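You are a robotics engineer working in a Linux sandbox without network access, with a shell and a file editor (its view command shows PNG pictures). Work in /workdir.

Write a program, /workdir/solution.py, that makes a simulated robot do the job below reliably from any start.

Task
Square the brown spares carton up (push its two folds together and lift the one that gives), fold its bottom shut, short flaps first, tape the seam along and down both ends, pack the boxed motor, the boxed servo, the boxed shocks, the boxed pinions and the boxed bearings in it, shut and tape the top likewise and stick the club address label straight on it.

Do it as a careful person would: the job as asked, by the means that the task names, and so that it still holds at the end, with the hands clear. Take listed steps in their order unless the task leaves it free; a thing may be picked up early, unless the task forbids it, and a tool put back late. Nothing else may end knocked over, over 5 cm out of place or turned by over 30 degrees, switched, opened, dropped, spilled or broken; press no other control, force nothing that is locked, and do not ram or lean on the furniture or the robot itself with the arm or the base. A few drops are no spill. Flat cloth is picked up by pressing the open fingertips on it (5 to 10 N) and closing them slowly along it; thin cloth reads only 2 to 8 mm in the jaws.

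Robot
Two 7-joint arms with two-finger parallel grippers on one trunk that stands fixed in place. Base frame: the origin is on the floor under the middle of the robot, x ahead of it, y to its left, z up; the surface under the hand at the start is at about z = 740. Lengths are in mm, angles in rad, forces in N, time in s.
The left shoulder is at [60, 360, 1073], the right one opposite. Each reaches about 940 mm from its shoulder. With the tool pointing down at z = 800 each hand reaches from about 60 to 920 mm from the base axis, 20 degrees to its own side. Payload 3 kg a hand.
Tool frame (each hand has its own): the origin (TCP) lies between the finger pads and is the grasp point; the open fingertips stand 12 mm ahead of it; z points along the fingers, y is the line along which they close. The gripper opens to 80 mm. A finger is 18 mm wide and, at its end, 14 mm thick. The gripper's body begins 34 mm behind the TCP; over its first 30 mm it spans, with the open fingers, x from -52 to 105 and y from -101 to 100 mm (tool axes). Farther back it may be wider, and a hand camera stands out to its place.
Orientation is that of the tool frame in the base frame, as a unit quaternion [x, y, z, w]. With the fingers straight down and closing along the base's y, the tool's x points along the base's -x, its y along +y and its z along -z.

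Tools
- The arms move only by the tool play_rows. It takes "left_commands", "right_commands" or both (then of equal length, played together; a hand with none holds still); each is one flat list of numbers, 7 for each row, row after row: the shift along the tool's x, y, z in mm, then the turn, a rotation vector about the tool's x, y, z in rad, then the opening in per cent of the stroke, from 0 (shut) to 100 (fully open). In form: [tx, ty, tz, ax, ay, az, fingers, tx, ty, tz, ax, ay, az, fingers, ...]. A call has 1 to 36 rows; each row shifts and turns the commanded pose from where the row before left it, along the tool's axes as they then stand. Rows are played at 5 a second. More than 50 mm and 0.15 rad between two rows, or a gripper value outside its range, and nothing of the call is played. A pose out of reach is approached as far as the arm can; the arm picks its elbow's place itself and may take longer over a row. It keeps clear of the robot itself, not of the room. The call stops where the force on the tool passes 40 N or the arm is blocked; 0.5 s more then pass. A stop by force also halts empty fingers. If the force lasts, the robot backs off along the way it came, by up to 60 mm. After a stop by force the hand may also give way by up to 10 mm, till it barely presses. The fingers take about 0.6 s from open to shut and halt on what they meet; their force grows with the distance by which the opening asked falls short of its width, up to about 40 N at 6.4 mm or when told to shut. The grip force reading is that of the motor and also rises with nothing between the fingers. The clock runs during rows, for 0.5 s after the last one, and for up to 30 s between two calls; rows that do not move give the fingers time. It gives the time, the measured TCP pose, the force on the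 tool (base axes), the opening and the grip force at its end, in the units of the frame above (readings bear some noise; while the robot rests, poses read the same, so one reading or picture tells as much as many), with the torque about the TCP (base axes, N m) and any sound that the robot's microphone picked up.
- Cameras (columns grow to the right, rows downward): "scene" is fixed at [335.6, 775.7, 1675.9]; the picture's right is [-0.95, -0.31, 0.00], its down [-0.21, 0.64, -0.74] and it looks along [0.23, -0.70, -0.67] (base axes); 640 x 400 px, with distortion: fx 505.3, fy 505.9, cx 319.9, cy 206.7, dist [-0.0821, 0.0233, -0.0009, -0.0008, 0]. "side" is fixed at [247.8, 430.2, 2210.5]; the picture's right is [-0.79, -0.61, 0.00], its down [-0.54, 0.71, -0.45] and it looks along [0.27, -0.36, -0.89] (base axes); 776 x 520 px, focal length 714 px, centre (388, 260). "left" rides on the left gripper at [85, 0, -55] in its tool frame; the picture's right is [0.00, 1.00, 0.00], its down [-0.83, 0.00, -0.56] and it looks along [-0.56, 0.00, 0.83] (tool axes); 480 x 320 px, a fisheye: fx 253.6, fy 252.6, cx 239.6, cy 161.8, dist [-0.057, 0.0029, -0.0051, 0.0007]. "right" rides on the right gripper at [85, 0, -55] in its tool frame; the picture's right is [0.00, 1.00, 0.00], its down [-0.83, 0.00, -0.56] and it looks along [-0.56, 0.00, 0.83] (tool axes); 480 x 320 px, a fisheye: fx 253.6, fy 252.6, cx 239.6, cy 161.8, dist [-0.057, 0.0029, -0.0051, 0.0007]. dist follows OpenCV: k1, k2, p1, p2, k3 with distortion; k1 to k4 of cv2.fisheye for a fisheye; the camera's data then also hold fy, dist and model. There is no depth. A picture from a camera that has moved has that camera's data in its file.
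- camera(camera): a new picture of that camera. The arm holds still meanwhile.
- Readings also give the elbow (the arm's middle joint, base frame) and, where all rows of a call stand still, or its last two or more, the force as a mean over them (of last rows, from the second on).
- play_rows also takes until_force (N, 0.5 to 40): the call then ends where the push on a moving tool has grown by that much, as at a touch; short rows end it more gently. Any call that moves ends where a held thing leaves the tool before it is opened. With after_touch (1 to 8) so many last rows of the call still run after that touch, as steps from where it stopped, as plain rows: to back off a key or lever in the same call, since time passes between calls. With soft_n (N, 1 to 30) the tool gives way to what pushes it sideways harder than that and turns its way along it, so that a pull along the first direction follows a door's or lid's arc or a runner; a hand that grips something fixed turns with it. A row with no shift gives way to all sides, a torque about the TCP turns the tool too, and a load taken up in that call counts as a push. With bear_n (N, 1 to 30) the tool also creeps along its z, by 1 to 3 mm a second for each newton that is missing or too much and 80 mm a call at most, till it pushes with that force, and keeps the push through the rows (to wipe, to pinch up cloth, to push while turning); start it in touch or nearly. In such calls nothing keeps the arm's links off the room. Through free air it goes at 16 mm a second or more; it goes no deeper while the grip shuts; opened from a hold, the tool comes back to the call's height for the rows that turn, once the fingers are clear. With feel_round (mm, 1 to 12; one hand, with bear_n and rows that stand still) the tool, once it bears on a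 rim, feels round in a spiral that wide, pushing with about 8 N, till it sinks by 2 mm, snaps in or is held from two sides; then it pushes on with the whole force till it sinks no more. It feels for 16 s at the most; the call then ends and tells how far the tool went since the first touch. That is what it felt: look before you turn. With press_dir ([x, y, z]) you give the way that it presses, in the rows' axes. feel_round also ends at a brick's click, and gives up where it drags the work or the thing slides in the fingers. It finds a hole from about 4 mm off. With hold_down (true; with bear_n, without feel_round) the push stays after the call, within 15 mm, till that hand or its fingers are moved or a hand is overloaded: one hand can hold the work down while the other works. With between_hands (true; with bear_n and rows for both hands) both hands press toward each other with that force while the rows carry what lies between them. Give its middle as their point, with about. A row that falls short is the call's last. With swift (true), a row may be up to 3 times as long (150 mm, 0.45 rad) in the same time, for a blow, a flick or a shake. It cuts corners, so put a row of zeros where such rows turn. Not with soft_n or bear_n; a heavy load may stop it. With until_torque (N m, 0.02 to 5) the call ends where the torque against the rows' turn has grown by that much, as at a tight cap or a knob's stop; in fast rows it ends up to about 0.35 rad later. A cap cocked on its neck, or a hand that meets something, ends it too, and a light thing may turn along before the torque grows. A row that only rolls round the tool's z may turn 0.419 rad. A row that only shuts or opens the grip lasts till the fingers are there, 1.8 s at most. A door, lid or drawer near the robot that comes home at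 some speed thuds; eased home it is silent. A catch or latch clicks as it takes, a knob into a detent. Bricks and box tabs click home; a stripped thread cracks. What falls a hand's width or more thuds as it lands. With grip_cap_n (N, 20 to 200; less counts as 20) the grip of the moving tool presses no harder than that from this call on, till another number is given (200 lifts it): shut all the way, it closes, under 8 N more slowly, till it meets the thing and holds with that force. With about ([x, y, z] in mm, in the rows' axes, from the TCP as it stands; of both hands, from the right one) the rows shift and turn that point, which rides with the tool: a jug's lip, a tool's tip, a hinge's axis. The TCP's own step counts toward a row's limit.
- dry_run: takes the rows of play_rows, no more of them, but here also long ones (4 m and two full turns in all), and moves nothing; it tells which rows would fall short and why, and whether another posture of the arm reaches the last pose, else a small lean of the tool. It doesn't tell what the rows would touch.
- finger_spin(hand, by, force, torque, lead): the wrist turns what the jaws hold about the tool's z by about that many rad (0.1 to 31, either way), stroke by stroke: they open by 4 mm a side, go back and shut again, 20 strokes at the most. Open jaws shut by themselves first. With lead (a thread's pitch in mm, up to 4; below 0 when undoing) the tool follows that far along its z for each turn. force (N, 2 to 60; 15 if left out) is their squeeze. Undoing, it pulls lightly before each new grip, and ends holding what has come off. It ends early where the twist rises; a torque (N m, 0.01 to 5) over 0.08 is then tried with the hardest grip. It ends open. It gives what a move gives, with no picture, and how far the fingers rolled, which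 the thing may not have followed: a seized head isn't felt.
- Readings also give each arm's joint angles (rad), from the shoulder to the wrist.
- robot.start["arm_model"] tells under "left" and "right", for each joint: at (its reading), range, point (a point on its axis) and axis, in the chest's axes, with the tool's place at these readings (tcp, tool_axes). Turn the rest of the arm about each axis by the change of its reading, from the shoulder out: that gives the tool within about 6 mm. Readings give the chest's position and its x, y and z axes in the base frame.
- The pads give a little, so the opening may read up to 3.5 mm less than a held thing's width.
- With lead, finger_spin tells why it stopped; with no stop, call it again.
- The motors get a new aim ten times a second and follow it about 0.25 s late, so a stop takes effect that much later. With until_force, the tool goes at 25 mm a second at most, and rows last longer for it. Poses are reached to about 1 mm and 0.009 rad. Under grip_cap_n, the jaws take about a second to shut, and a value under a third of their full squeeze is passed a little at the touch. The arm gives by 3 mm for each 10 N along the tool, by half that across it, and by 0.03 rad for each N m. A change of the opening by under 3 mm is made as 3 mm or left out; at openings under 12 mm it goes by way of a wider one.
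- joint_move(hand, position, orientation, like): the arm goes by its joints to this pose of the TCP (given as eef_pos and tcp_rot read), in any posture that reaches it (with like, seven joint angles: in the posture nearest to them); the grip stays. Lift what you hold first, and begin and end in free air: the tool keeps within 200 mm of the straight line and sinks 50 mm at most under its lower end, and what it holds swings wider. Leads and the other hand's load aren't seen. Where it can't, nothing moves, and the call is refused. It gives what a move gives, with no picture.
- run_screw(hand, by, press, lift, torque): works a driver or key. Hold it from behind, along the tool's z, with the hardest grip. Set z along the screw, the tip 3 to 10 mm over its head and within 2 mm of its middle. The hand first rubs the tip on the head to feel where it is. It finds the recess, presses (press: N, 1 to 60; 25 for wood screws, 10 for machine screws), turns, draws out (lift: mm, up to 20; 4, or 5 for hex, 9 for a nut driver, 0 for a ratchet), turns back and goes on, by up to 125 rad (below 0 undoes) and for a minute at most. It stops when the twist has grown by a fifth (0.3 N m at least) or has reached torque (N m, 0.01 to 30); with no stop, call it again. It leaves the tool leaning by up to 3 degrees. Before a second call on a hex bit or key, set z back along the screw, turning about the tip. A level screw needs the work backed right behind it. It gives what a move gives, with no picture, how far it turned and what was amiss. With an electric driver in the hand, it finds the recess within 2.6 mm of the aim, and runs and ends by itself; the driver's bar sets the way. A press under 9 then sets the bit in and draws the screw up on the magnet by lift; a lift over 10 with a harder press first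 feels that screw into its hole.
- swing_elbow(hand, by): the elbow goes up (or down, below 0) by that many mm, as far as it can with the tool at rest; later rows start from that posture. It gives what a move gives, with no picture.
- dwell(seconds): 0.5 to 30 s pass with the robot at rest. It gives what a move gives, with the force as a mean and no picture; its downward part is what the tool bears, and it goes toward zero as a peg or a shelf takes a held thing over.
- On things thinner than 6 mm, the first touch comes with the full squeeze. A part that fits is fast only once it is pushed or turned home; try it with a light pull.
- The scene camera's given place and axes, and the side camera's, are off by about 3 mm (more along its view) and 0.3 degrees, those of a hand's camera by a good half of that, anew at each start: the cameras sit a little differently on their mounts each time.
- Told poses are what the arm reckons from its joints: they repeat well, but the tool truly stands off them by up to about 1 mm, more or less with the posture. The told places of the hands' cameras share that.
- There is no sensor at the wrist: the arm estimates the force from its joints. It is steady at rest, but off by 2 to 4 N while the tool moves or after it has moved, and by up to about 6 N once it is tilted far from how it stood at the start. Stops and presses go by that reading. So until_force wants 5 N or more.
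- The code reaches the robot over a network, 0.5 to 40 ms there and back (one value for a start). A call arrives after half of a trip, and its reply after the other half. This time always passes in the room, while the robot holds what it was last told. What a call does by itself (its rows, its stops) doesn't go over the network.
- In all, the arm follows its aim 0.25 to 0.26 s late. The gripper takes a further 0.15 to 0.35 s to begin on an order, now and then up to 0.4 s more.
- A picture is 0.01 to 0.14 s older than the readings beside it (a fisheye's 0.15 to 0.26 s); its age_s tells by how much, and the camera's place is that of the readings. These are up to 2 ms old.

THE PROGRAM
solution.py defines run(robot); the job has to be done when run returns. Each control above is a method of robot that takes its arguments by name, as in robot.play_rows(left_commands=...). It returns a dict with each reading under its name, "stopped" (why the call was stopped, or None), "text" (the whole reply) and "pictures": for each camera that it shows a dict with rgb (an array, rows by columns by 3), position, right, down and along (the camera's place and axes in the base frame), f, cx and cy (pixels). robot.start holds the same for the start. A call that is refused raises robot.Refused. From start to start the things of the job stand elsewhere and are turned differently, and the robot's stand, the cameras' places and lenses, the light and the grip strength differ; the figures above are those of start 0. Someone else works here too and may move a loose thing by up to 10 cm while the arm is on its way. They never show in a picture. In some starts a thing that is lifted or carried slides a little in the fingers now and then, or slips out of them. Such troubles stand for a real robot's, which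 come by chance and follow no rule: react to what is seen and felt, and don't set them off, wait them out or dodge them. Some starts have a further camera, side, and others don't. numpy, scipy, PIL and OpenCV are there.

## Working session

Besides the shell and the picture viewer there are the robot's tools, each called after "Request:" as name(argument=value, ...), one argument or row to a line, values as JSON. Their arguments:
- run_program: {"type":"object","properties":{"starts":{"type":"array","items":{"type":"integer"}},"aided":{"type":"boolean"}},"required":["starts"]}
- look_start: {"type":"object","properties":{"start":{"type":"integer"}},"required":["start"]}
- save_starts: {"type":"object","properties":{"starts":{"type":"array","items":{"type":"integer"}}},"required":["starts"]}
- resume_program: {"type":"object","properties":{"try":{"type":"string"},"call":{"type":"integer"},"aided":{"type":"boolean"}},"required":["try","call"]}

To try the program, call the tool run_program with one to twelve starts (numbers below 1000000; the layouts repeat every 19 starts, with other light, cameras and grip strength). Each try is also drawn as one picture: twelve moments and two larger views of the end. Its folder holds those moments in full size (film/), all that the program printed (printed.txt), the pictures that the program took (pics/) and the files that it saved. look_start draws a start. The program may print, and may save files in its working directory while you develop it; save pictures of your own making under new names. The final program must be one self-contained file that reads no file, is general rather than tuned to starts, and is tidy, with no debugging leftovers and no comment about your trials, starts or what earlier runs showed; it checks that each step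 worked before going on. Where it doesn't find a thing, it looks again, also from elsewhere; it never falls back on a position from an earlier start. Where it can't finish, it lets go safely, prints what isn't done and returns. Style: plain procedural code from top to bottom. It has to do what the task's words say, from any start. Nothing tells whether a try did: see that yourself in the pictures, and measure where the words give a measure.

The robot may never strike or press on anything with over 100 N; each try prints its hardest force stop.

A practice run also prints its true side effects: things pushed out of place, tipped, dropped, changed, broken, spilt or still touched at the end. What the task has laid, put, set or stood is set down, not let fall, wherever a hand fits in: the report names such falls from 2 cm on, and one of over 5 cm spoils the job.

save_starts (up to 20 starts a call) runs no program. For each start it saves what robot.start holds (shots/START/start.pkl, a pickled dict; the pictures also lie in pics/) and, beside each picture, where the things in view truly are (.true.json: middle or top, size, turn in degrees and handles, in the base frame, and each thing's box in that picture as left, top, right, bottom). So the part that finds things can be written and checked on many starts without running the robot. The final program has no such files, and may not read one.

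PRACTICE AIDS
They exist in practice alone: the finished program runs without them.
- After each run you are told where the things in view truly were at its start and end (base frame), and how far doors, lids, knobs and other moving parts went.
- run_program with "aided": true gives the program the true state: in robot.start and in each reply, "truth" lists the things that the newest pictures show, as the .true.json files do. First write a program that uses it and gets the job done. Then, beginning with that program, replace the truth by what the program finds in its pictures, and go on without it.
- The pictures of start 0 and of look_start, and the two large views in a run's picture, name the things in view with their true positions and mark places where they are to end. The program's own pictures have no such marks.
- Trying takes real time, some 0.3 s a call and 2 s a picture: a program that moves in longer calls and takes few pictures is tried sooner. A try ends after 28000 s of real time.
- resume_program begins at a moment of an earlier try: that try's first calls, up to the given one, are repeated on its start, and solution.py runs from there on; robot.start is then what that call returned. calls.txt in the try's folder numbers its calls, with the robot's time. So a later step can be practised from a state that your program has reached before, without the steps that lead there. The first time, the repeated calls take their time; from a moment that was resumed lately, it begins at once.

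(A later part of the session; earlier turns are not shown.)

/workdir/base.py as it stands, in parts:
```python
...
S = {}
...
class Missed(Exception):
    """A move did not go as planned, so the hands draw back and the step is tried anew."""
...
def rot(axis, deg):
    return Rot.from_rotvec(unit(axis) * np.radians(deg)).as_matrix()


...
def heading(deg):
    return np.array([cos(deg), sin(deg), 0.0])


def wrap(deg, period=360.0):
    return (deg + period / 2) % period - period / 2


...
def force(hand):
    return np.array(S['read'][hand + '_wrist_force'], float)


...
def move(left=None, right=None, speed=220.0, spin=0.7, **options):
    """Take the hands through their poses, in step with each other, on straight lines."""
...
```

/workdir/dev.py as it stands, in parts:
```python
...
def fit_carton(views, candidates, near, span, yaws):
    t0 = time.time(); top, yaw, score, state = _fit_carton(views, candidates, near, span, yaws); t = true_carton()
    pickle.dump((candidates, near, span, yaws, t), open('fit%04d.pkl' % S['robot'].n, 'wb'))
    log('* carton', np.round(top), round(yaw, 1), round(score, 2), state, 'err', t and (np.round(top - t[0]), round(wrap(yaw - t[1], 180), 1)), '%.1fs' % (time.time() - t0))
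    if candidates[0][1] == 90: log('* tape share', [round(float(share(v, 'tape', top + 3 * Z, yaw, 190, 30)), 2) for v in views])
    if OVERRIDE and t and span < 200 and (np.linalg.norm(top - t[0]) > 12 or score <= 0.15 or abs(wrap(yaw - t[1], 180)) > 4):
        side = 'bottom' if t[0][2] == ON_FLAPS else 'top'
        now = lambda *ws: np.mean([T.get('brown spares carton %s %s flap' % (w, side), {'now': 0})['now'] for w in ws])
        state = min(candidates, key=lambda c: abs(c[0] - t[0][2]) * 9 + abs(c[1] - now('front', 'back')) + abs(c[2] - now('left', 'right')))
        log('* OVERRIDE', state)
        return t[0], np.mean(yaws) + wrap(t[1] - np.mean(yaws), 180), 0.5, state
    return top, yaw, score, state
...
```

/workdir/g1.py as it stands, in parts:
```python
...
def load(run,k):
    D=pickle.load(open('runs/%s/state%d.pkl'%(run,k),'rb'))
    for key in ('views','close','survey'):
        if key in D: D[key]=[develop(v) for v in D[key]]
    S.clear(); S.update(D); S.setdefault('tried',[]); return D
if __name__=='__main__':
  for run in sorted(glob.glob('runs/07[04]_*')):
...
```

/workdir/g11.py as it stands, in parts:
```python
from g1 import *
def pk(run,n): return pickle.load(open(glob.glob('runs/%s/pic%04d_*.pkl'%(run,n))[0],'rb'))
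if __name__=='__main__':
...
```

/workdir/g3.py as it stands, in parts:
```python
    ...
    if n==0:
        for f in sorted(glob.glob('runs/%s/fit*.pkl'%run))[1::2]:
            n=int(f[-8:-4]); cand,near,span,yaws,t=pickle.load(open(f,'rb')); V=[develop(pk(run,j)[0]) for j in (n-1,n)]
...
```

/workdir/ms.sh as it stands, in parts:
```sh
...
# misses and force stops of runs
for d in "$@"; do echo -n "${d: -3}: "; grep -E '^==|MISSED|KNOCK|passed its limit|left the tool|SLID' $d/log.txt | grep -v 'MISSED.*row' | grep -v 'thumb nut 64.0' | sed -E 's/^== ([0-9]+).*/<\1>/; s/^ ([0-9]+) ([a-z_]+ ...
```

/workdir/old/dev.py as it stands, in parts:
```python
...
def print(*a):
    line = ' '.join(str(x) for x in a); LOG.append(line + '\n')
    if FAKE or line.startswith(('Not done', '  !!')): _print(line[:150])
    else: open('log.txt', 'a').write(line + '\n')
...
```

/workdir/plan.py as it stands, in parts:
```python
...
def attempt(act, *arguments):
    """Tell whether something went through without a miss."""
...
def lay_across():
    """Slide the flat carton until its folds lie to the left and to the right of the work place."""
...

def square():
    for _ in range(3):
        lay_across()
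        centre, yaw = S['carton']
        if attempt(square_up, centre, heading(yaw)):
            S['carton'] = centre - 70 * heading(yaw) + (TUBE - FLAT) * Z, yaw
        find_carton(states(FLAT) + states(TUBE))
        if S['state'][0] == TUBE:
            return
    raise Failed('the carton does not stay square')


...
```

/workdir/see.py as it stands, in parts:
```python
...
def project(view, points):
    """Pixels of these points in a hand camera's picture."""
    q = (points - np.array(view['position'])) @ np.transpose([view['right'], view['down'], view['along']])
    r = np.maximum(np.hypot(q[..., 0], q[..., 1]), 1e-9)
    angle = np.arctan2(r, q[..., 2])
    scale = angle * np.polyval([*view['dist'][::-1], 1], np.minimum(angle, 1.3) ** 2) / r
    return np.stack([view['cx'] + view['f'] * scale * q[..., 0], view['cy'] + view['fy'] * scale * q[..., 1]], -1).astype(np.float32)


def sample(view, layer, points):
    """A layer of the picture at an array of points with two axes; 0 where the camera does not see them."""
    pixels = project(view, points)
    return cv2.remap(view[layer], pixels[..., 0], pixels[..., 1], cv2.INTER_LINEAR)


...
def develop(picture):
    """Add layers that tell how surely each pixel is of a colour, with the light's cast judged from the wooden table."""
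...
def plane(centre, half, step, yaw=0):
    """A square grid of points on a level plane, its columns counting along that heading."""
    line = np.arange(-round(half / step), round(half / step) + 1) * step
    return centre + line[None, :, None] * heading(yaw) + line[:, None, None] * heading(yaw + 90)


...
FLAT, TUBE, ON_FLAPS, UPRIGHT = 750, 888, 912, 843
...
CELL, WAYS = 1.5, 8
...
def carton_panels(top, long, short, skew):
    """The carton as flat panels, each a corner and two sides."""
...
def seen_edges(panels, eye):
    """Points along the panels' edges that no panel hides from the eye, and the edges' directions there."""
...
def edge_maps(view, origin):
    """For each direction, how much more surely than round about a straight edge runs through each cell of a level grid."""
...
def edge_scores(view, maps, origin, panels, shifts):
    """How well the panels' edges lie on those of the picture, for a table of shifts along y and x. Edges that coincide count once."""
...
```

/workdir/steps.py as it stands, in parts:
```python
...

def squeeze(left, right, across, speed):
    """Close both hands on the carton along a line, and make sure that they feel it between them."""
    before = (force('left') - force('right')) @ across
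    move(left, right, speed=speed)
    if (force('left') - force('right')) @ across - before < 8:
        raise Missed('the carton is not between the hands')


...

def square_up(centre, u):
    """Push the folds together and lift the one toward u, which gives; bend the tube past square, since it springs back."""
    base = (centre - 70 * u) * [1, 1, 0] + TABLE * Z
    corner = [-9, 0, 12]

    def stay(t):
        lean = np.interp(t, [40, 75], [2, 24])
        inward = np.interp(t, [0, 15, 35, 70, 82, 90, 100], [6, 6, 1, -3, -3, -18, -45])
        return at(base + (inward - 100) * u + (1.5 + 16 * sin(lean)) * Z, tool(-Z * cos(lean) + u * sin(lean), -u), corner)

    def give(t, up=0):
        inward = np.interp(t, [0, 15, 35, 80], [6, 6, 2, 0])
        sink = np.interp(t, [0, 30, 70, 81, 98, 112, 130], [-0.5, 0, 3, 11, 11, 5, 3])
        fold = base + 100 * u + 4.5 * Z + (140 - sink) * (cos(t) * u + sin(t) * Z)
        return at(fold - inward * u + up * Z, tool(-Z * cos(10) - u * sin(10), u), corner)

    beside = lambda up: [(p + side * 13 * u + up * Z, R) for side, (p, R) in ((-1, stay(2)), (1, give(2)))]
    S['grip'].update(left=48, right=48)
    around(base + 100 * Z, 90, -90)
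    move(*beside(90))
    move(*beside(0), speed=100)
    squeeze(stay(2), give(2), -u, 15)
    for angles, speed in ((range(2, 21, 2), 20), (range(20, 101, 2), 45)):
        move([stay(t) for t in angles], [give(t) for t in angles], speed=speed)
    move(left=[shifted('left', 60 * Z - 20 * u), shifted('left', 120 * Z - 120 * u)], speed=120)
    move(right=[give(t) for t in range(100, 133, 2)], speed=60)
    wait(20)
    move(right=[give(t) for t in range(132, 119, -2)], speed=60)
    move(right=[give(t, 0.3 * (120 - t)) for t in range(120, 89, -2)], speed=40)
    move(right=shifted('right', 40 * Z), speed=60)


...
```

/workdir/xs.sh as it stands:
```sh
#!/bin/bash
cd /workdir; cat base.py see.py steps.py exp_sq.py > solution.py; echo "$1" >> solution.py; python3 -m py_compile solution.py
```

Request:
resume_program(
  try="092_start182",
  call=122,
  aided=true,
)

```text
start 182: the program ran to its end; ended at 479 s after 182 calls; force stops 0; side effects: none; picture: runs/094_start182/film.png
truly, at the start (base frame, mm): brown spares carton middle [520.0, -183.0, 742.0], turned -107.0 degrees; boxed motor middle [691.0, -30.0, 760.0], turned -114.0 degrees; brown spares carton inside top [477.0, -170.0, 813.0], turned -107.0 degrees; boxed servo middle [441.0, 39.0, 753.0], turned 172.0 degrees; boxed shocks middle [717.0, -210.0, 751.0], turned -28.0 degrees; boxed pinions middle [598.0, -18.0, 750.0], turned -13.0 degrees; boxed bearings middle [811.0, -107.0, 752.0], turned 22.0 degrees; club address label middle [836.0, 22.0, 815.0], turned -74.0 degrees; rear left buggy wheel middle [533.0, 265.0, 802.0], turned to -0.0 degrees (shut 0.0, open 360.0); long stick pack middle [578.0, 169.0, 752.0], turned 0.0 degrees; blue battery strap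 middle [598.0, 105.0, 747.0], turned 0.0 degrees; rear right buggy wheel middle [707.0, 265.0, 802.0], turned to -0.0 degrees (shut 0.0, open 360.0); silver buggy motor middle [712.0, 171.0, 758.0], turned 0.0 degrees; red finned motor clamp middle [732.0, 107.0, 757.0], turned -90.0 degrees; brown spares carton back wall middle [479.0, -317.0, 751.0], turned to 178.0 degrees (shut 90.0, open 0.0); brown spares carton right wall middle [470.0, -346.0, 744.0], turned to 2.0 degrees (shut 90.0, open 0.0)
truly, at the end (base frame, mm): brown spares carton middle [552.0, -240.0, 742.0], turned -92.0 degrees; boxed motor middle [389.0, 109.0, 760.0], turned -180.0 degrees; brown spares carton inside top [508.0, -238.0, 813.0], turned -92.0 degrees; boxed servo middle [351.0, 20.0, 753.0], turned 0.0 degrees; boxed shocks middle [719.0, -360.0, 751.0], turned 135.0 degrees; boxed pinions middle [431.0, 169.0, 750.0], turned -45.0 degrees; boxed bearings middle [360.0, -511.0, 752.0], turned -45.0 degrees; club address label middle [836.0, 22.0, 815.0], turned -74.0 degrees; brown spares carton right wall middle [545.0, -410.0, 744.0], turned to 2.0 degrees (shut 90.0, open 0.0); brown spares carton back wall middle [547.0, -380.0, 751.0], turned to 178.0 degrees (shut 90.0, open 0.0); brown spares carton left wall middle [554.0, -210.0, 748.0], turned to 2.0 degrees (shut 90.0, open 0.0); brown spares carton right bottom flap middle [463.0, -407.0, 744.0], turned to 0.1 degrees (shut 90.0, open 0.0); brown spares carton right top flap middle [628.0, -414.0, 744.0], turned to 0.1 degrees (shut 90.0, open 0.0); brown spares carton left bottom flap middle [471.0, -207.0, 748.0], turned to 0.0 degrees (shut 90.0, open 0.0); brown spares carton back bottom flap middle [460.0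, -376.0, 751.0], turned to 0.0 degrees (shut 90.0, open 0.0); brown spares carton back top flap middle [633.0, -384.0, 751.0], turned to -0.0 degrees (shut 90.0, open 0.0)
truly, parts that move: rear left buggy wheel turns from 0 (shut) to 360 (open) degrees: -0 at the start, -0 to -0 on the way, -0 at the end; rear right buggy wheel turns from 0 (shut) to 360 (open) degrees: -0 at the start, -0 to -0 on the way, -0 at the end; brown spares carton back wall turns from 90 (shut) to 0 (open) degrees: 178 at the start, 171.4 to 178 on the way, 178 at the end; brown spares carton right wall turns from 90 (shut) to 0 (open) degrees: 2 at the start, 2 to 8.6 on the way, 2 at the end; brown spares carton right bottom flap turns from 90 (shut) to 0 (open) degrees: 0 at the start, 0 to 0.1 on the way, 0.1 at the end; brown spares carton back bottom flap turns from 90 (shut) to 0 (open) degrees: 0 at the start, 0 to 0 on the way, 0 at the end; brown spares carton back top flap turns from 90 (shut) to 0 (open) degrees: 0 at the start, 0 to 0 on the way, -0 at the end; brown spares carton left wall turns from 90 (shut) to 0 (open) degrees: 2 at the start, 2 to 8.6 on the way, 2 at the end
rw 2.0 tilt 0.0 L[-1  0 -1] R[ 0  0 -1] | rw 2.0 t
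12 0 -1.2 2 10 | rw 2.0 tilt 2.0 L[-1  0  0] R[-1 -2  3] | rw 2.0 tilt 0.0 L[-1  0  0] R[-1  0  0] | rw 2.0 t
12 0 1.2 2 10 | rw 2.0 tilt 2.0 L[ 0 -2  1] R[ 0 -1  0] | rw 2.0 tilt 0.0 L[-1 -1  1] R[ 1 -1  0] | rw 2.0 t
12 0 2.5 2 10 | rw 2.0 tilt 1.0 L[-2  0 -1] R[ 0 -1  1] | rw 2.0 tilt 0.0 L[-2  0 -1] R[ 0 -1  0] | rw 2.0 t
12 -1.2 0 2 10 | rw 2.0 tilt 2.0 L[-2  1  2] R[ 1 -1  2] | rw 2.0 tilt 0.0 L[-2  1  2] R[ 0 -2  0] | rw 2.0 t
12 2 1.5 2 10 | rw 2.0 tilt 2.0 L[ 0 -1 -1] R[-1 -2  0] | rw 2.0 tilt 0.0 L[ 0 -1 -1] R[ 0 -1 -1] | rw 2.0 t
8 0 -2.5 2 3 | rw 2.0 tilt 2.0 L[ 1 -2  1] R[ 1 -3  2] | rw 2.0 tilt 0.0 L[ 1 -2  1] R[ 0 -1  0] | rw 2.0 t
8 0 -1.2 2 3 | rw 2.0 tilt 2.0 L[0 0 0] R[ 0 -2  1] | rw 2.0 tilt 0.0 L[0 0 0] R[ 1  1 -1] | rw 2.0 t
8 0 1.2 2 3 | rw 2.0 tilt 1.0 L[ 0  0 -1] R[ 1 -1  0] | rw 2.0 tilt 0.0 L[ 0  0 -1] R[ 0 -1  0] | rw 2.0 t
8 0 2.5 2 3 | rw 2.0 tilt 1.0 L[-2 -2  0] R[0 0 0] | rw 2.0 tilt 0.0 L[-2 -2  0] R[ 0 -1 -1] | rw 2.0 t
8 -1.2 0 2 3 | rw 2.0 tilt 2.0 L[ 0 -1  0] R[-1  0  0] | rw 2.0 tilt 0.0 L[ 0 -1  0] R[ 0  0 -1] | rw 2.0 t
8 2 1.5 2 3 | rw 2.0 tilt 1.0 L[-1  1  0] R[ 1 -1  0] | rw 2.0 tilt 0.0 L[-1  1  0] R[ 1 -1  0] | rw 2.0 t
10 0 -2.5 2 3 | rw 2.0 tilt 2.0 L[-2  1  1] R[ 1 -2  2] | rw 2.0 tilt 0.0 L[-2  0  1] R[ 0  0 -1] | rw 2.0 t
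10 0 -1.2 2 3 | rw 2.0 tilt 2.0 L[-1  0  0] R[ 1 -2  0] | rw 2.0 tilt 0.0 L[-1  0 -1] R[0 0 0] | rw 2.0 t
10 0 1.2 2 3 | rw 2.0 tilt 1.0 L[-1 -1  1] R[ 1 -1  0] | rw 2.0 tilt 0.0 L[-1 -1  1] R[ 0 -1  0] | rw 2.0 t
10 0 2.5 2 3 | rw 2.0 tilt 0.0 L[ 0  1 -1] R[-1  0  1] | rw 2.0 tilt 0.0 L[ 1  1 -1] R[-1 -1  0] | rw 2.0 t
10 -1.2 0 2 3 | rw 2.0 tilt 1.0 L[-1 -1  2] R[ 1  0 -1] | rw 2.0 tilt 0.0 L[-1 -1  2] R[ 1 -1  0] | rw 2.0 t
10 2 1.5 2 3 | rw 2.0 tilt 0.0 L[0 1 0] R[-1 -2 -1] | rw 2.0 tilt 0.0 L[0 1 0] R[1 0 0] | rw 2.0 t
12 0 -2.5 2 3 | rw 2.0 tilt 2.0 L[-1 -1 -1] R[0 0 0] | rw 2.0 tilt 0.0 L[-1 -1 -2] R[0 0 0] | rw 2.0 t
12 0 -1.2 2 3 | rw 2.0 tilt 1.0 L[2 0 0] R[0 0 0] | rw 2.0 tilt 0.0 L[ 2  0 -1] R[0 0 0] | rw 2.0 t
12 0 1.2 2 3 | rw 2.0 tilt 0.0 L[-1 -1  0] R[ 1 -2  0] | rw 2.0 tilt 0.0 L[-1 -1  0] R[ 0 -1 -2] | rw 2.0 t
12 0 2.5 2 3 | rw 2.0 tilt 0.0 L[ 0  0 -1] R[ 0 -1  0] | rw 2.0 tilt 0.0 L[1 0 0] R[0 1 0] | rw 2.0 t
12 -1.2 0 2 3 | rw 2.0 tilt 0.0 L[ 1  0 -1] R[0 0 0] | rw 2.0 tilt 0.0 L[ 1  1 -1] R[ 0 -1  0] | rw 2.0 t
12 2 1.5 2 3 | rw 2.0 tilt 0.0 L[-2  0  1] R[ 0 -1  0] | rw 2.0 tilt 0.0 L[-2  0  0] R[-1 -1  0] | rw 2.0 t
```

```bash
cd /workdir && head -14 runs/094_start182/printed.txt
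```

```text
8 0 -2.5 2 10 | rw 2.5 tilt 0.0 L[-1 16  5] R[  0 -17   0] | rw 8.3 tilt 0.0 L[ 0 15  4] R[  0 -17   1] | rw 2.0 t
8 0 -1.2 2 10 | rw 2.6 tilt 0.0 L[-1 16  3] R[  0 -18   0] | rw 8.6 tilt 0.0 L[ 0 16  3] R[  2 -15   1] | rw 2.0 t
8 0 1.2 2 10 | rw 2.0 tilt 0.0 L[-2 15  5] R[  1 -16   0] | rw 8.5 tilt 0.0 L[-2 14  4] R[  0 -17   0] | rw 2.0 t
8 0 2.5 2 10 | rw 2.0 tilt 1.0 L[-1  0  0] R[ 0 -2  0] | rw 2.0 tilt 0.0 L[-1 -1  0] R[ 1 -1 -1] | rw 2.0 t
8 -1.2 0 2 10 | rw 2.0 tilt 1.0 L[-1  6  1] R[ 0 -6  2] | rw 2.0 tilt 0.0 L[0 1 0] R[ 0 -2  0] | rw 2.0 t
8 2 1.5 2 10 | rw 2.0 tilt 0.0 L[-2  2  0] R[ 0 -4  1] | rw 2.0 tilt 0.0 L[-1  0 -1] R[ 1 -1  0] | rw 2.0 t
10 0 -2.5 2 10 | rw 2.0 tilt 2.0 L[0 6 1] R[ 0 -6  3] | rw 2.0 tilt 0.0 L[1 1 0] R[ 1  0 -1] | rw 2.0 t
10 0 -1.2 2 10 | rw 2.0 tilt 2.0 L[-1 -1 -1] R[ 0 -2  3] | rw 2.0 tilt 0.0 L[-1 -1 -1] R[ 1 -2 -1] | rw 2.0 t
10 0 1.2 2 10 | rw 2.0 tilt 1.0 L[-1 -2  1] R[ 0 -2  1] | rw 2.0 tilt 0.0 L[-1 -2  1] R[0 1 0] | rw 2.0 t
10 0 2.5 2 10 | rw 2.0 tilt 1.0 L[ 0 -1  0] R[ 1 -2  2] | rw 2.0 tilt 0.0 L[ 0 -1  0] R[ 0 -2 -2] | rw 2.0 t
10 -1.2 0 2 10 | rw 2.0 tilt 2.0 L[0 0 1] R[ 0 -2  0] | rw 2.0 tilt 0.0 L[0 0 0] R[0 0 1] | rw 2.0 t
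10 2 1.5 2 10 | rw 2.0 tilt 1.0 L[0 1 0] R[0 0 0] | rw 2.0 tilt 0.0 L[0 1 0] R[0 0 0] | rw 2.0 t
12 0 -2.5 2 10 | rw 2.0 tilt 2.0 L[-1  4  0] R[ 0 -3  4] | rw 2.0 tilt 0.0 L[-1  0 -1] R[ 0  0 -1] | rw 2.0 t
12 0 -1.2 2 10 | rw 2.0 tilt 2.0 L[-1  0  0] R[-1 -2  3] | rw 2.0 tilt 0.0 L[-1  0  0] R[-1  0  0] | rw 2.0 t
```

```bash
cd /workdir && ./xs.sh "CENTRE, YAW, TRIALS = (539, -294, 750), -89.5, [(i,za,zb,2,10) for i in (7,9,11) for za,zb in ((0,-3),(0,-2),(0,-1),(-1.2,-1),(1.5,-1),(1.5,-2.5),(0,1))]"
```

```text
(no output)
```

Request:
resume_program(
  try="092_start182",
  call=122,
  aided=true,
)

```text
start 182: the program ran to its end; ended at 383 s after 107 calls; force stops 0; side effects: none; picture: runs/095_start182/film.png
truly, at the start (base frame, mm): brown spares carton middle [520.0, -183.0, 742.0], turned -107.0 degrees; boxed motor middle [691.0, -30.0, 760.0], turned -114.0 degrees; brown spares carton inside top [477.0, -170.0, 813.0], turned -107.0 degrees; boxed servo middle [441.0, 39.0, 753.0], turned 172.0 degrees; boxed shocks middle [717.0, -210.0, 751.0], turned -28.0 degrees; boxed pinions middle [598.0, -18.0, 750.0], turned -13.0 degrees; boxed bearings middle [811.0, -107.0, 752.0], turned 22.0 degrees; club address label middle [836.0, 22.0, 815.0], turned -74.0 degrees; rear left buggy wheel middle [533.0, 265.0, 802.0], turned to -0.0 degrees (shut 0.0, open 360.0); long stick pack middle [578.0, 169.0, 752.0], turned 0.0 degrees; blue battery strap middle [598.0, 105.0, 747.0], turned 0.0 degrees; rear right buggy wheel middle [707.0, 265.0, 802.0], turned to -0.0 degrees (shut 0.0, open 360.0); silver buggy motor middle [712.0, 171.0, 758.0], turned 0.0 degrees; red finned motor clamp middle [732.0, 107.0, 757.0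], turned -90.0 degrees; brown spares carton back wall middle [479.0, -317.0, 751.0], turned to 178.0 degrees (shut 90.0, open 0.0); brown spares carton right wall middle [470.0, -346.0, 744.0], turned to 2.0 degrees (shut 90.0, open 0.0)
truly, at the end (base frame, mm): brown spares carton middle [540.0, -227.0, 742.0], turned -89.0 degrees; boxed motor middle [389.0, 109.0, 760.0], turned -180.0 degrees; brown spares carton inside top [495.0, -227.0, 813.0], turned -89.0 degrees; boxed servo middle [351.0, 20.0, 753.0], turned 0.0 degrees; boxed shocks middle [719.0, -360.0, 751.0], turned 135.0 degrees; boxed pinions middle [431.0, 169.0, 750.0], turned -45.0 degrees; boxed bearings middle [360.0, -511.0, 752.0], turned -45.0 degrees; club address label middle [836.0, 22.0, 815.0], turned -74.0 degrees; brown spares carton left wall middle [539.0, -197.0, 748.0], turned to 2.0 degrees (shut 90.0, open 0.0); brown spares carton right wall middle [541.0, -397.0, 744.0], turned to 2.0 degrees (shut 90.0, open 0.0); brown spares carton back wall middle [541.0, -367.0, 751.0], turned to 178.0 degrees (shut 90.0, open 0.0); brown spares carton left bottom flap middle [457.0, -197.0, 748.0], turned to 0.0 degrees (shut 90.0, open 0.0); brown spares carton left top flap middle [622.0, -196.0, 748.0], turned to 0.0 degrees (shut 90.0, open 0.0); brown spares carton right bottom flap middle [459.0, -398.0, 744.0], turned to -0.0 degrees (shut 90.0, open 0.0); brown spares carton right top flap middle [624.0, -396.0, 744.0], turned to 0.0 degrees (shut 90.0, open 0.0); brown spares carton front bottom flap middle [453.0, -228.0, 742.0], turned to 0.1 degrees (shut 90.0, open 0.0)
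truly, parts that move: rear left buggy wheel turns from 0 (shut) to 360 (open) degrees: -0 at the start, -0 to -0 on the way, -0 at the end; rear right buggy wheel turns from 0 (shut) to 360 (open) degrees: -0 at the start, -0 to -0 on the way, -0 at the end; brown spares carton back wall turns from 90 (shut) to 0 (open) degrees: 178 at the start, 171.1 to 178 on the way, 178 at the end; brown spares carton right wall turns from 90 (shut) to 0 (open) degrees: 2 at the start, 2 to 8.9 on the way, 2 at the end; brown spares carton right bottom flap turns from 90 (shut) to 0 (open) degrees: 0 at the start, 0 to 0 on the way, -0 at the end; brown spares carton back bottom flap turns from 90 (shut) to 0 (open) degrees: 0 at the start, 0 to 0 on the way, 0 at the end; brown spares carton back top flap turns from 90 (shut) to 0 (open) degrees: 0 at the start, 0 to 0 on the way, 0 at the end; brown spares carton left wall turns from 90 (shut) to 0 (open) degrees: 2 at the start, 2 to 9 on the way, 2 at the end
7 0 -3 2 10 | rw 2.0 tilt 0.0 L[ 0 13  1] R[  1 -14   0] | rw 2.0 tilt 3.0 L[ 0 15  2] R[  1 -17   0] | rw 2.0 t
7 0 -2 2 10 | rw 2.0 tilt 0.0 L[-2 15  4] R[  1 -15   0] | rw 8.1 tilt 0.0 L[-2 15  3] R[  1 -16   0] | rw 2.0 t
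7 0 -1 2 10 | rw 2.1 tilt 0.0 L[-3 16  5] R[  0 -15   0] | rw 8.1 tilt 0.0 L[-3 16  4] R[  2 -14   0] | rw 2.0 t
7 -1.2 -1 2 10 | rw 2.3 tilt 0.0 L[-2 16  3] R[  0 -16  -1] | rw 8.2 tilt 0.0 L[-2 15  3] R[  1 -16   1] | rw 2.0 t
7 1.5 -1 2 10 | rw 2.1 tilt 0.0 L[-2 16  2] R[  1 -14   0] | rw 8.1 tilt 0.0 L[-2 16  2] R[  2 -16   0] | rw 2.0 t
7 1.5 -2.5 2 10 | rw 2.0 tilt 0.0 L[ 0 14  2] R[  2 -16   0] | rw 2.0 tilt 2.0 L[-2 16  3] R[  0 -16   0] | rw 2.0 t
7 0 1 2 10 | rw 2.4 tilt 0.0 L[-2 15  4] R[  1 -17   0] | rw 8.4 tilt 0.0 L[-1 15  4] R[  1 -16   1] | rw 2.0 t
9 0 -3 2 10 | rw 2.0 tilt 0.0 L[-1 18  4] R[  0 -20   0] | rw 2.0 tilt 3.0 L[-1 20  4] R[  0 -21   0] | rw 2.0 t
9 0 -2 2 10 | rw 2.0 tilt 0.0 L[-2 19  4] R[  0 -20   0] | rw 2.0 tilt 3.0 L[-2 19  4] R[  1 -22   0] | rw 2.0 t
9 0 -1 2 10 | rw 2.3 tilt 0.0 L[-2 19  3] R[  1 -20  -1] | rw 8.5 tilt 0.0 L[-1 19  3] R[  0 -19   1] | rw 2.0 t
9 -1.2 -1 2 10 | rw 2.1 tilt 0.0 L[-4 18  3] R[  2 -20   0] | rw 8.4 tilt 0.0 L[-3 18  4] R[  0 -19   1] | rw 2.0 t
9 1.5 -1 2 10 | rw 2.0 tilt 0.0 L[-3 19  5] R[  2 -21  -1] | rw 2.0 tilt 3.0 L[-3 19  4] R[  0 -20   0] | rw 2.0 t
9 1.5 -2.5 2 10 | rw 2.0 tilt 0.0 L[-1 18  0] R[  0 -19  -1] | rw 2.0 tilt 3.0 L[-2 19  1] R[  0 -22   0] | rw 2.0 t
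9 0 1 2 10 | rw 2.4 tilt 0.0 L[-2 19  4] R[  1 -21   1] | rw 8.3 tilt 0.0 L[-1 20  4] R[  1 -21   0] | rw 2.0 t
11 0 -3 2 10 | rw 2.0 tilt 0.0 L[-4 23  6] R[  1 -24  -2] | rw 2.0 tilt 3.0 L[-4 24  5] R[  0 -26   0] | rw 2.0 t
11 0 -2 2 10 | rw 2.0 tilt 0.0 L[-4 24  6] R[  1 -24  -1] | rw 2.0 tilt 3.0 L[-3 24  6] R[  1 -25  -1] | rw 2.0 t
11 0 -1 2 10 | rw 2.0 tilt 0.0 L[-3 23  5] R[  0 -25  -1] | rw 2.0 tilt 3.0 L[-2 24  6] R[  1 -25   1] | rw 2.0 t
11 -1.2 -1 2 10 | rw 2.4 tilt 0.0 L[-2 23  7] R[  2 -24   0] | rw 8.7 tilt 0.0 L[-1 23  7] R[  1 -24   1] | rw 2.0 t
11 1.5 -1 2 10 | rw 2.0 tilt 0.0 L[-2 24  4] R[  1 -24  -1] | rw 5.5 tilt 1.0 L[-1 23  2] R[  0 -22  -1] | rw 2.0 t
11 1.5 -2.5 2 10 | rw 2.0 tilt 0.0 L[-3 24  6] R[  2 -24  -1] | rw 2.1 tilt 3.0 L[-2 24  5] R[  2 -24  -1] | rw 2.0 t
11 0 1 2 10 | rw 2.5 tilt 0.0 L[-5 23  5] R[  0 -24   0] | rw 8.9 tilt 0.0 L[-5 24  5] R[  0 -24   2] | rw 2.0 t
```

```bash
cd /workdir && ./xs.sh "CENTRE, YAW, TRIALS = (539, -294, 750), -89.5, [(9,za,zb,la,lb) for la,lb,za in ((10,10,-1.5),(10,10,0),(6,10,-1.2),(6,10,0.5),(10,10,1.2),(6,3,0)) for zb in (-3,-2,-1,1.3)]"
```

```text
(no output)
```

Request:
resume_program(
  try="092_start182",
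  call=122,
  aided=true,
)

```text
start 182: the program ran to its end; ended at 387 s after 112 calls; force stops 3, the hardest at 40 N; side effects: none; picture: runs/096_start182/film.png
truly, at the start (base frame, mm): brown spares carton middle [520.0, -183.0, 742.0], turned -107.0 degrees; boxed motor middle [691.0, -30.0, 760.0], turned -114.0 degrees; brown spares carton inside top [477.0, -170.0, 813.0], turned -107.0 degrees; boxed servo middle [441.0, 39.0, 753.0], turned 172.0 degrees; boxed shocks middle [717.0, -210.0, 751.0], turned -28.0 degrees; boxed pinions middle [598.0, -18.0, 750.0], turned -13.0 degrees; boxed bearings middle [811.0, -107.0, 752.0], turned 22.0 degrees; club address label middle [836.0, 22.0, 815.0], turned -74.0 degrees; rear left buggy wheel middle [533.0, 265.0, 802.0], turned to -0.0 degrees (shut 0.0, open 360.0); long stick pack middle [578.0, 169.0, 752.0], turned 0.0 degrees; blue battery strap middle [598.0, 105.0, 747.0], turned 0.0 degrees; rear right buggy wheel middle [707.0, 265.0, 802.0], turned to -0.0 degrees (shut 0.0, open 360.0); silver buggy motor middle [712.0, 171.0, 758.0], turned 0.0 degrees; red finned motor clamp middle [732.0, 107.0, 757.0], turned -90.0 degrees; brown spares carton back wall middle [479.0, -317.0, 751.0], turned to 178.0 degrees (shut 90.0, open 0.0); brown spares carton right wall middle [470.0, -346.0, 744.0], turned to 2.0 degrees (shut 90.0, open 0.0)
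truly, at the end (base frame, mm): brown spares carton middle [538.0, -225.0, 742.0], turned -89.0 degrees; boxed motor middle [389.0, 109.0, 760.0], turned -180.0 degrees; brown spares carton inside top [493.0, -226.0, 813.0], turned -89.0 degrees; boxed servo middle [351.0, 20.0, 753.0], turned 0.0 degrees; boxed shocks middle [719.0, -360.0, 751.0], turned 135.0 degrees; boxed pinions middle [431.0, 169.0, 750.0], turned -45.0 degrees; boxed bearings middle [360.0, -511.0, 752.0], turned -45.0 degrees; club address label middle [836.0, 22.0, 815.0], turned -74.0 degrees; brown spares carton left wall middle [538.0, -195.0, 748.0], turned to 2.0 degrees (shut 90.0, open 0.0); brown spares carton right wall middle [540.0, -396.0, 744.0], turned to 2.0 degrees (shut 90.0, open 0.0); brown spares carton back wall middle [540.0, -365.0, 751.0], turned to 178.0 degrees (shut 90.0, open 0.0); brown spares carton left top flap middle [620.0, -194.0, 748.0], turned to 0.0 degrees (shut 90.0, open 0.0); brown spares carton right bottom flap middle [458.0, -396.0, 744.0], turned to -0.0 degrees (shut 90.0, open 0.0); brown spares carton left bottom flap middle [455.0, -196.0, 748.0], turned to 0.0 degrees (shut 90.0, open 0.0); brown spares carton right top flap middle [623.0, -394.0, 744.0], turned to 0.0 degrees (shut 90.0, open 0.0); brown spares carton back bottom flap middle [453.0, -366.0, 751.0], turned to 0.0 degrees (shut 90.0, open 0.0)
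truly, parts that move: rear left buggy wheel turns from 0 (shut) to 360 (open) degrees: -0 at the start, -0 to -0 on the way, -0 at the end; rear right buggy wheel turns from 0 (shut) to 360 (open) degrees: -0 at the start, -0 to -0 on the way, -0 at the end; brown spares carton back wall turns from 90 (shut) to 0 (open) degrees: 178 at the start, 171.4 to 178 on the way, 178 at the end; brown spares carton right wall turns from 90 (shut) to 0 (open) degrees: 2 at the start, 2 to 8.6 on the way, 2 at the end; brown spares carton right bottom flap turns from 90 (shut) to 0 (open) degrees: 0 at the start, 0 to 0 on the way, -0 at the end; brown spares carton back bottom flap turns from 90 (shut) to 0 (open) degrees: 0 at the start, 0 to 0 on the way, 0 at the end; brown spares carton back top flap turns from 90 (shut) to 0 (open) degrees: 0 at the start, 0 to 0 on the way, 0 at the end; brown spares carton left wall turns from 90 (shut) to 0 (open) degrees: 2 at the start, 2 to 8.6 on the way, 2 at the end
1 -17   2] | rw 2.0 t
(9, -1.5, 1.3, 10, 10) MISSED stopped in row 4 (left hand): the force on the tool passed its limit at 40 N (th rw 2.0 tilt 0.0 L[-3 -1  1] R[ 0 -1  0]
9 0 -3 10 10 | rw 2.0 tilt 0.0 L[-2 19  4] R[  1 -20   0] | rw 2.1 tilt 3.0 L[-2 20  4] R[  1 -20  -1] | rw 2.0 t
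9 0 -2 10 10 | rw 2.0 tilt 0.0 L[-3 20  4] R[  1 -19  -1] | rw 2.0 tilt 3.0 L[-3 20  4] R[  1 -21  -1] | rw 2.0 t
9 0 -1 10 10 | rw 2.2 tilt 0.0 L[-3 20  4] R[  0 -18   0] | rw 8.3 tilt 0.0 L[-2 19  3] R[  1 -17   0] | rw 2.0 t
9 0 1.3 10 10 | rw 2.2 tilt 0.0 L[-4 21  4] R[  1 -18   0] | rw 8.4 tilt 0.0 L[-3 20  4] R[  2 -19   1] | rw 2.0 t
(9, -1.2, -3, 6, 10) MISSED stopped in row 5 (left hand): the force on the tool passed its limit at 40 N (th rw 2.0 tilt 0.0 L[0 0 2] R[ 1 -1  0]
9 -1.2 -2 6 10 | rw 2.3 tilt 0.0 L[-4 18  5] R[ -1 -21   0] | rw 8.3 tilt 0.0 L[-2 18  5] R[  0 -17   1] | rw 2.0 t
9 -1.2 -1 6 10 | rw 2.2 tilt 0.0 L[-3 20  4] R[  0 -19   0] | rw 8.6 tilt 0.0 L[-3 20  4] R[  0 -20   1] | rw 2.0 t
9 -1.2 1.3 6 10 | rw 2.3 tilt 0.0 L[-3 19  4] R[  0 -18   1] | rw 8.6 tilt 0.0 L[-2 19  4] R[  1 -19   1] | rw 2.0 t
9 0.5 -3 6 10 | rw 2.0 tilt 0.0 L[-2 16  3] R[  1 -20   0] | rw 2.0 tilt 3.0 L[-2 19  4] R[  1 -21   0] | rw 2.0 t
9 0.5 -2 6 10 | rw 2.0 tilt 0.0 L[ 0 18  4] R[  1 -20   0] | rw 2.0 tilt 3.0 L[ 0 20  5] R[  1 -21   0] | rw 2.0 t
9 0.5 -1 6 10 | rw 2.1 tilt 0.0 L[-3 21  3] R[  2 -19   0] | rw 8.3 tilt 0.0 L[-1 20  1] R[  1 -19   1] | rw 2.0 t
9 0.5 1.3 6 10 | rw 2.4 tilt 0.0 L[-1 20  4] R[  0 -21   0] | rw 8.5 tilt 0.0 L[ 0 20  4] R[  1 -20   1] | rw 2.0 t
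9 1.2 -3 10 10 | rw 2.0 tilt 0.0 L[-3 18  0] R[  0 -20   0] | rw 2.0 tilt 3.0 L[-3 19  0] R[  0 -20   0] | rw 2.0 t
9 1.2 -2 10 10 | rw 2.0 tilt 0.0 L[-4 18  4] R[  1 -19   0] | rw 2.0 tilt 3.0 L[-4 18  4] R[  1 -20  -1] | rw 2.0 t
9 1.2 -1 10 10 | rw 2.0 tilt 0.0 L[-2 17  5] R[  0 -18  -1] | rw 2.0 tilt 3.0 L[-1 18  4] R[  1 -18   1] | rw 2.0 t
9 1.2 1.3 10 10 | rw 2.0 tilt 0.0 L[-1 15  4] R[  1 -20   0] | rw 2.1 tilt 3.0 L[-1 18  5] R[  1 -19   0] | rw 2.0 t
9 0 -3 6 3 | rw 2.0 tilt 0.0 L[-2 18  4] R[  1 -19  -1] | rw 2.0 tilt 3.0 L[-2 19  5] R[  2 -20   0] | rw 2.0 t
9 0 -2 6 3 | rw 2.0 tilt 0.0 L[-3 18  5] R[  1 -19   0] | rw 2.0 tilt 3.0 L[-3 18  4] R[  2 -21   0] | rw 2.0 t
9 0 -1 6 3 | rw 2.0 tilt 0.0 L[-1 19  6] R[  1 -18   0] | rw 2.0 tilt 3.0 L[-1 19  5] R[  1 -20   1] | rw 2.0 t
9 0 1.3 6 3 | rw 2.4 tilt 0.0 L[-4 22  7] R[  1 -21   1] | rw 8.5 tilt 0.0 L[-2 20  6] R[  1 -20   1] | rw 2.0 t
```

```bash
cd /workdir && mkdir -p old/v092 && cp base.py see.py steps.py plan.py old/v092/ && python3 - <<'E'
import re
s=open('steps.py').read()
s=s.replace('''def squeeze(left, right, across, speed):
    """Close both hands on the carton along a line, and make sure that they feel it between them."""
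    before = (force('left') - force('right')) @ across
    move(left, right, speed=speed)
    if (force('left') - force('right')) @ across - before < 8:
        raise Missed('the carton is not between the hands')
''','''def pinch(across):
    return (force('left') - force('right')) @ across


def squeeze(left, right, across, speed):
    """Close both hands on the carton along a line, and make sure that they feel it between them."""
    free = pinch(across)
    move(left, right, speed=speed)
    if pinch(across) - free < 8:
        raise Missed('the carton is not between the hands')
''')
s=s.replace('def square_up(centre, u):','def square_up(centre, u, higher):')
s=s.replace("inward = np.interp(t, [0, 15, 35, 70, 82, 90, 100], [6, 6, 1, -3, -3, -18, -45])","inward = np.interp(t, [10, 16, 35, 70, 82, 90, 100], [9, 6, 1, -3, -3, -18, -45])")
s=s.replace("inward = np.interp(t, [0, 15, 35, 80], [6, 6, 2, 0])","inward = np.interp(t, [10, 16, 35, 80], [9, 6, 2, 0])")
s=s.replace("fold = base + 100 * u + 4.5 * Z +","fold = base + 100 * u + (4.5 + higher) * Z +")
s=s.replace('''    beside = lambda up: [(p + side * 13 * u + up * Z, R) for side, (p, R) in ((-1, stay(2)), (1, give(2)))]
''','''    beside = lambda up: [(p + side * 16 * u + up * Z, R) for side, (p, R) in ((-1, stay(2)), (1, give(2)))]
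    bend = lambda angles, speed: move([stay(t) for t in angles], [give(t) for t in angles], speed=speed)
''')
s=s.replace('''    squeeze(stay(2), give(2), -u, 15)
    for angles, speed in ((range(2, 21, 2), 20), (range(20, 101, 2), 45)):
        move([stay(t) for t in angles], [give(t) for t in angles], speed=speed)
''','''    free = pinch(-u)
    squeeze(stay(2), give(2), -u, 15)
    bend(range(2, 37, 2), 20)
    if pinch(-u) - free > 26:
        bend(range(36, 1, -2), 30)
        raise Missed('the carton has tilted instead of opening')
    bend(range(36, 101, 2), 45)
''')
open('steps.py','w').write(s)
p=open('plan.py').read()
p=p.replace('''def square():
    for _ in range(3):
        lay_across()
        centre, yaw = S['carton']
        if attempt(square_up, centre, heading(yaw)):''','''def square():
    """The fold only gives if the fingertips meet it at its crease, so each new attempt sets them a little higher or lower."""
    for higher in (0, 1, -1, 0.5, -0.5, 1.5):
        lay_across()
        centre, yaw = S['carton']
        if attempt(square_up, centre, heading(yaw), higher):''')
open('plan.py','w').write(p)
E
cat > b6.py <<'E'
# carton fit benchmark from runs 088+: labels are accepted fits (or truth)
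import sys,pickle,re,glob,time
exec(open('base.py').read()); exec(open(sys.argv[1] if len(sys.argv)>1 and sys.argv[1].endswith('.py') else 'see.py').read())
def pic(run,n): return pickle.load(open(glob.glob('runs/%s/pic%04d_*.pkl'%(run,n))[0],'rb'))[0]
def collect():
    out=[]
    for d in sorted(glob.glob('runs/08[89]_*')+glob.glob('runs/09[012]_*')):
        run=d[5:]; fits=sorted(glob.glob(d+'/fit*.pkl')); L=[l for l in open(d+'/log.txt') if l.startswith('* carton')]
        if len(fits)!=len(L): print('skip',run); continue
        for f,l in zip(fits,L):
            n=int(f[-8:-4]); c,near,span,yaws,t=pickle.load(open(f,'rb'))
            m=re.match(r'\* carton \[(.*?)\] (\S+) (\S+) (\(.*?\)) err',l); top=np.array(m[1].split(),float); yaw=float(m[2]); sc=float(m[3]); st=eval(m[4])
            if run=='092_start198' and n>=107: top,yaw,st=np.array([549,-81.,888]),-91.5,(888,0,0,0)
            if run=='092_start182' and n>130 or run=='092_start220' and n>158 or run=='092_start198' and n>107 or sc<2: continue
            out.append(dict(run=run,n=n,c=c,near=np.array(near,float),span=span,yaws=yaws,top=top,yaw=yaw,score=sc,state=st))
    pickle.dump(out,open('cases6.pkl','wb')); return out
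def views(case, degrade=None):
    ns=(4,5,8,9) if case['span']>=200 else (case['n']-1,case['n'])
    P=[pic(case['run'],n) for n in ns]
    if degrade: P=[dict(p,rgb=degrade(p['rgb'],k)) for k,p in enumerate(P)]
    return [develop(p) for p in P]
def margin(case,V,yaws=None):
    c,near,span=case['c'],case['near'],case['span']
    origin=np.array([*near[:2],np.mean([s[0] for s in c])]); maps=[edge_maps(v,origin) for v in V]; shifts=np.arange(-span,span+1.5,3); good,bad,where=-9,-9,None
    P=np.stack(np.meshgrid(origin[0]+shifts,origin[1]+shifts),-1); d=np.linalg.norm(P-case['top'][:2],axis=-1)
    for st in c:
        for yaw in case['yaws'] if yaws is None else yaws:
            panels=carton_panels(*st)@rot(Z,yaw).T+[origin*[1,1,0],0*Z,0*Z]
            tb=np.mean([edge_scores(v,m,origin,panels,shifts) for v,m in zip(V,maps)],axis=0)
            da=abs(wrap(yaw-case['yaw'],360 if st[0]==FLAT else 180)); same=st[0]==case['state'][0]
            if same and da<3.1 and (d<7).any(): good=max(good,tb[d<7].max())
            far=(d>=20)|(not same)|(da>8)
            if tb[far].max()>bad: bad=tb[far].max(); k=np.argmax(np.where(far,tb,-9)); where=(st[0],np.round(P.reshape(-1,2)[k]-case['top'][:2]).astype(int).tolist(),round(wrap(yaw-case['yaw'])))
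    return round(float(good),1),round(float(bad),1),where
if __name__=='__main__' and len(sys.argv)==1: print(len(collect()))
E
python3 b6.py && cat > b7.py <<'E'
import sys; sys.argv=sys.argv+['x']; exec(open('b6.py').read())
C=[c for c in pickle.load(open('cases6.pkl','rb')) if c['state'][0] in (FLAT,TUBE) and c['span']<200 and np.linalg.norm((c['top']-c['near'])[:2])<100]
C=sorted(C,key=lambda c:c['score'])[:int(sys.argv[2])]
R=[]
for c in C:
    g,b,w=margin(c,views(c)); R.append((g,b)); print(c['run'],c['n'],c['state'][0],g,b,w) if len(R)<=int(sys.argv[3]) else None
R=np.array(R); print('mean good %.1f bad %.1f  ratio min %.2f  p10 %.2f med %.2f'%(*R.mean(0),(R[:,0]/R[:,1]).min(),np.percentile(R[:,0]/R[:,1],10),np.median(R[:,0]/R[:,1])))
E
time python3 b7.py see.py 50 22
```

```text
1402
092_start198 89 750 6.7 -0.1 (750, [-4, -102], 0)
088_start151 120 750 7.7 0.7 (750, [20, -67], 0)
092_start198 107 888 4.9 6.5 (888, [-93, -1], 2)
089_start148 124 750 8.5 3.0 (750, [-109, -93], -2)
091_start189 140 888 9.9 5.6 (888, [-56, -3], 0)
088_start123 120 750 9.6 4.2 (750, [35, -62], -1)
088_start133 152 750 11.0 4.3 (750, [1, -108], 0)
090_start173 88 750 11.4 2.7 (750, [64, 28], 0)
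091_start189 111 750 11.6 2.3 (750, [68, -14], 1)
091_start189 100 750 12.2 4.1 (750, [-30, -9], 0)
089_start148 113 750 11.1 2.1 (750, [-32, 8], -1)
090_start170 113 750 11.9 3.2 (750, [-64, -20], 0)
090_start168 89 750 11.0 3.5 (750, [70, 16], -2)
089_start161 99 750 10.2 4.8 (750, [36, -62], -1)
090_start168 101 750 11.1 5.0 (750, [72, -4], -1)
088_start151 132 750 11.1 4.4 (750, [-9, -35], 2)
089_start162 135 888 9.6 4.5 (888, [1, 50], -2)
089_start148 135 750 13.4 3.7 (750, [69, -3], 0)
091_start186 115 750 12.3 7.4 (750, [-107, -94], 0)
088_start146 117 750 12.5 3.8 (750, [54, 48], 0)
090_start174 121 750 12.6 11.5 (750, [-75, -2], 1)
090_start176 88 750 13.0 5.1 (750, [-38, -16], 0)
mean good 12.0 bad 4.7  ratio min -67.00  p10 1.65 med 2.79
real	0m20.763s
user	0m34.496s
sys	0m0.921s
```

```bash
cd /workdir && cat > b8.py <<'E'
import sys; sys.argv=sys.argv+['x']; exec(open('b6.py').read())
c=[c for c in pickle.load(open('cases6.pkl','rb')) if c['run']==sys.argv[2] and c['n']==int(sys.argv[3])][0]
V=views(c); origin=np.array([*c['near'][:2],np.mean([s[0] for s in c['c']])]); rows=[]
for v in V:
    m=edge_maps(v,origin); g=plane(origin,390,CELL); L=sample(v,'light',g); rgb=np.clip((np.exp(L)-10)/np.percentile(np.exp(L),90)*230,0,255).astype(np.uint8)
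    e=np.clip(128+300*m.max(0),0,255).astype(np.uint8); e=np.dstack([e]*3)
    panels=carton_panels(*c['state'])@rot(Z,c['yaw']).T+[c['top']*[1,1,0],0*Z,0*Z]; eye=np.array(v['position']); pts,_=seen_edges(panels,eye)
    pl=(eye-origin+(pts-eye)*(eye[2]-origin[2])/(eye[2]-pts[:,2:]))[:,:2]/CELL+260
    for p in pl: e[int(round(p[1])),int(round(p[0]))]=(255,0,0); e[int(round(p[1]))+1,int(round(p[0]))]=(255,0,0)
    rows.append(np.hstack([rgb,e]))
cv2.imwrite('v/a.png',np.vstack(rows)[...,::-1])
E
python3 b8.py see.py 092_start198 107
```

```text
(no output)
```

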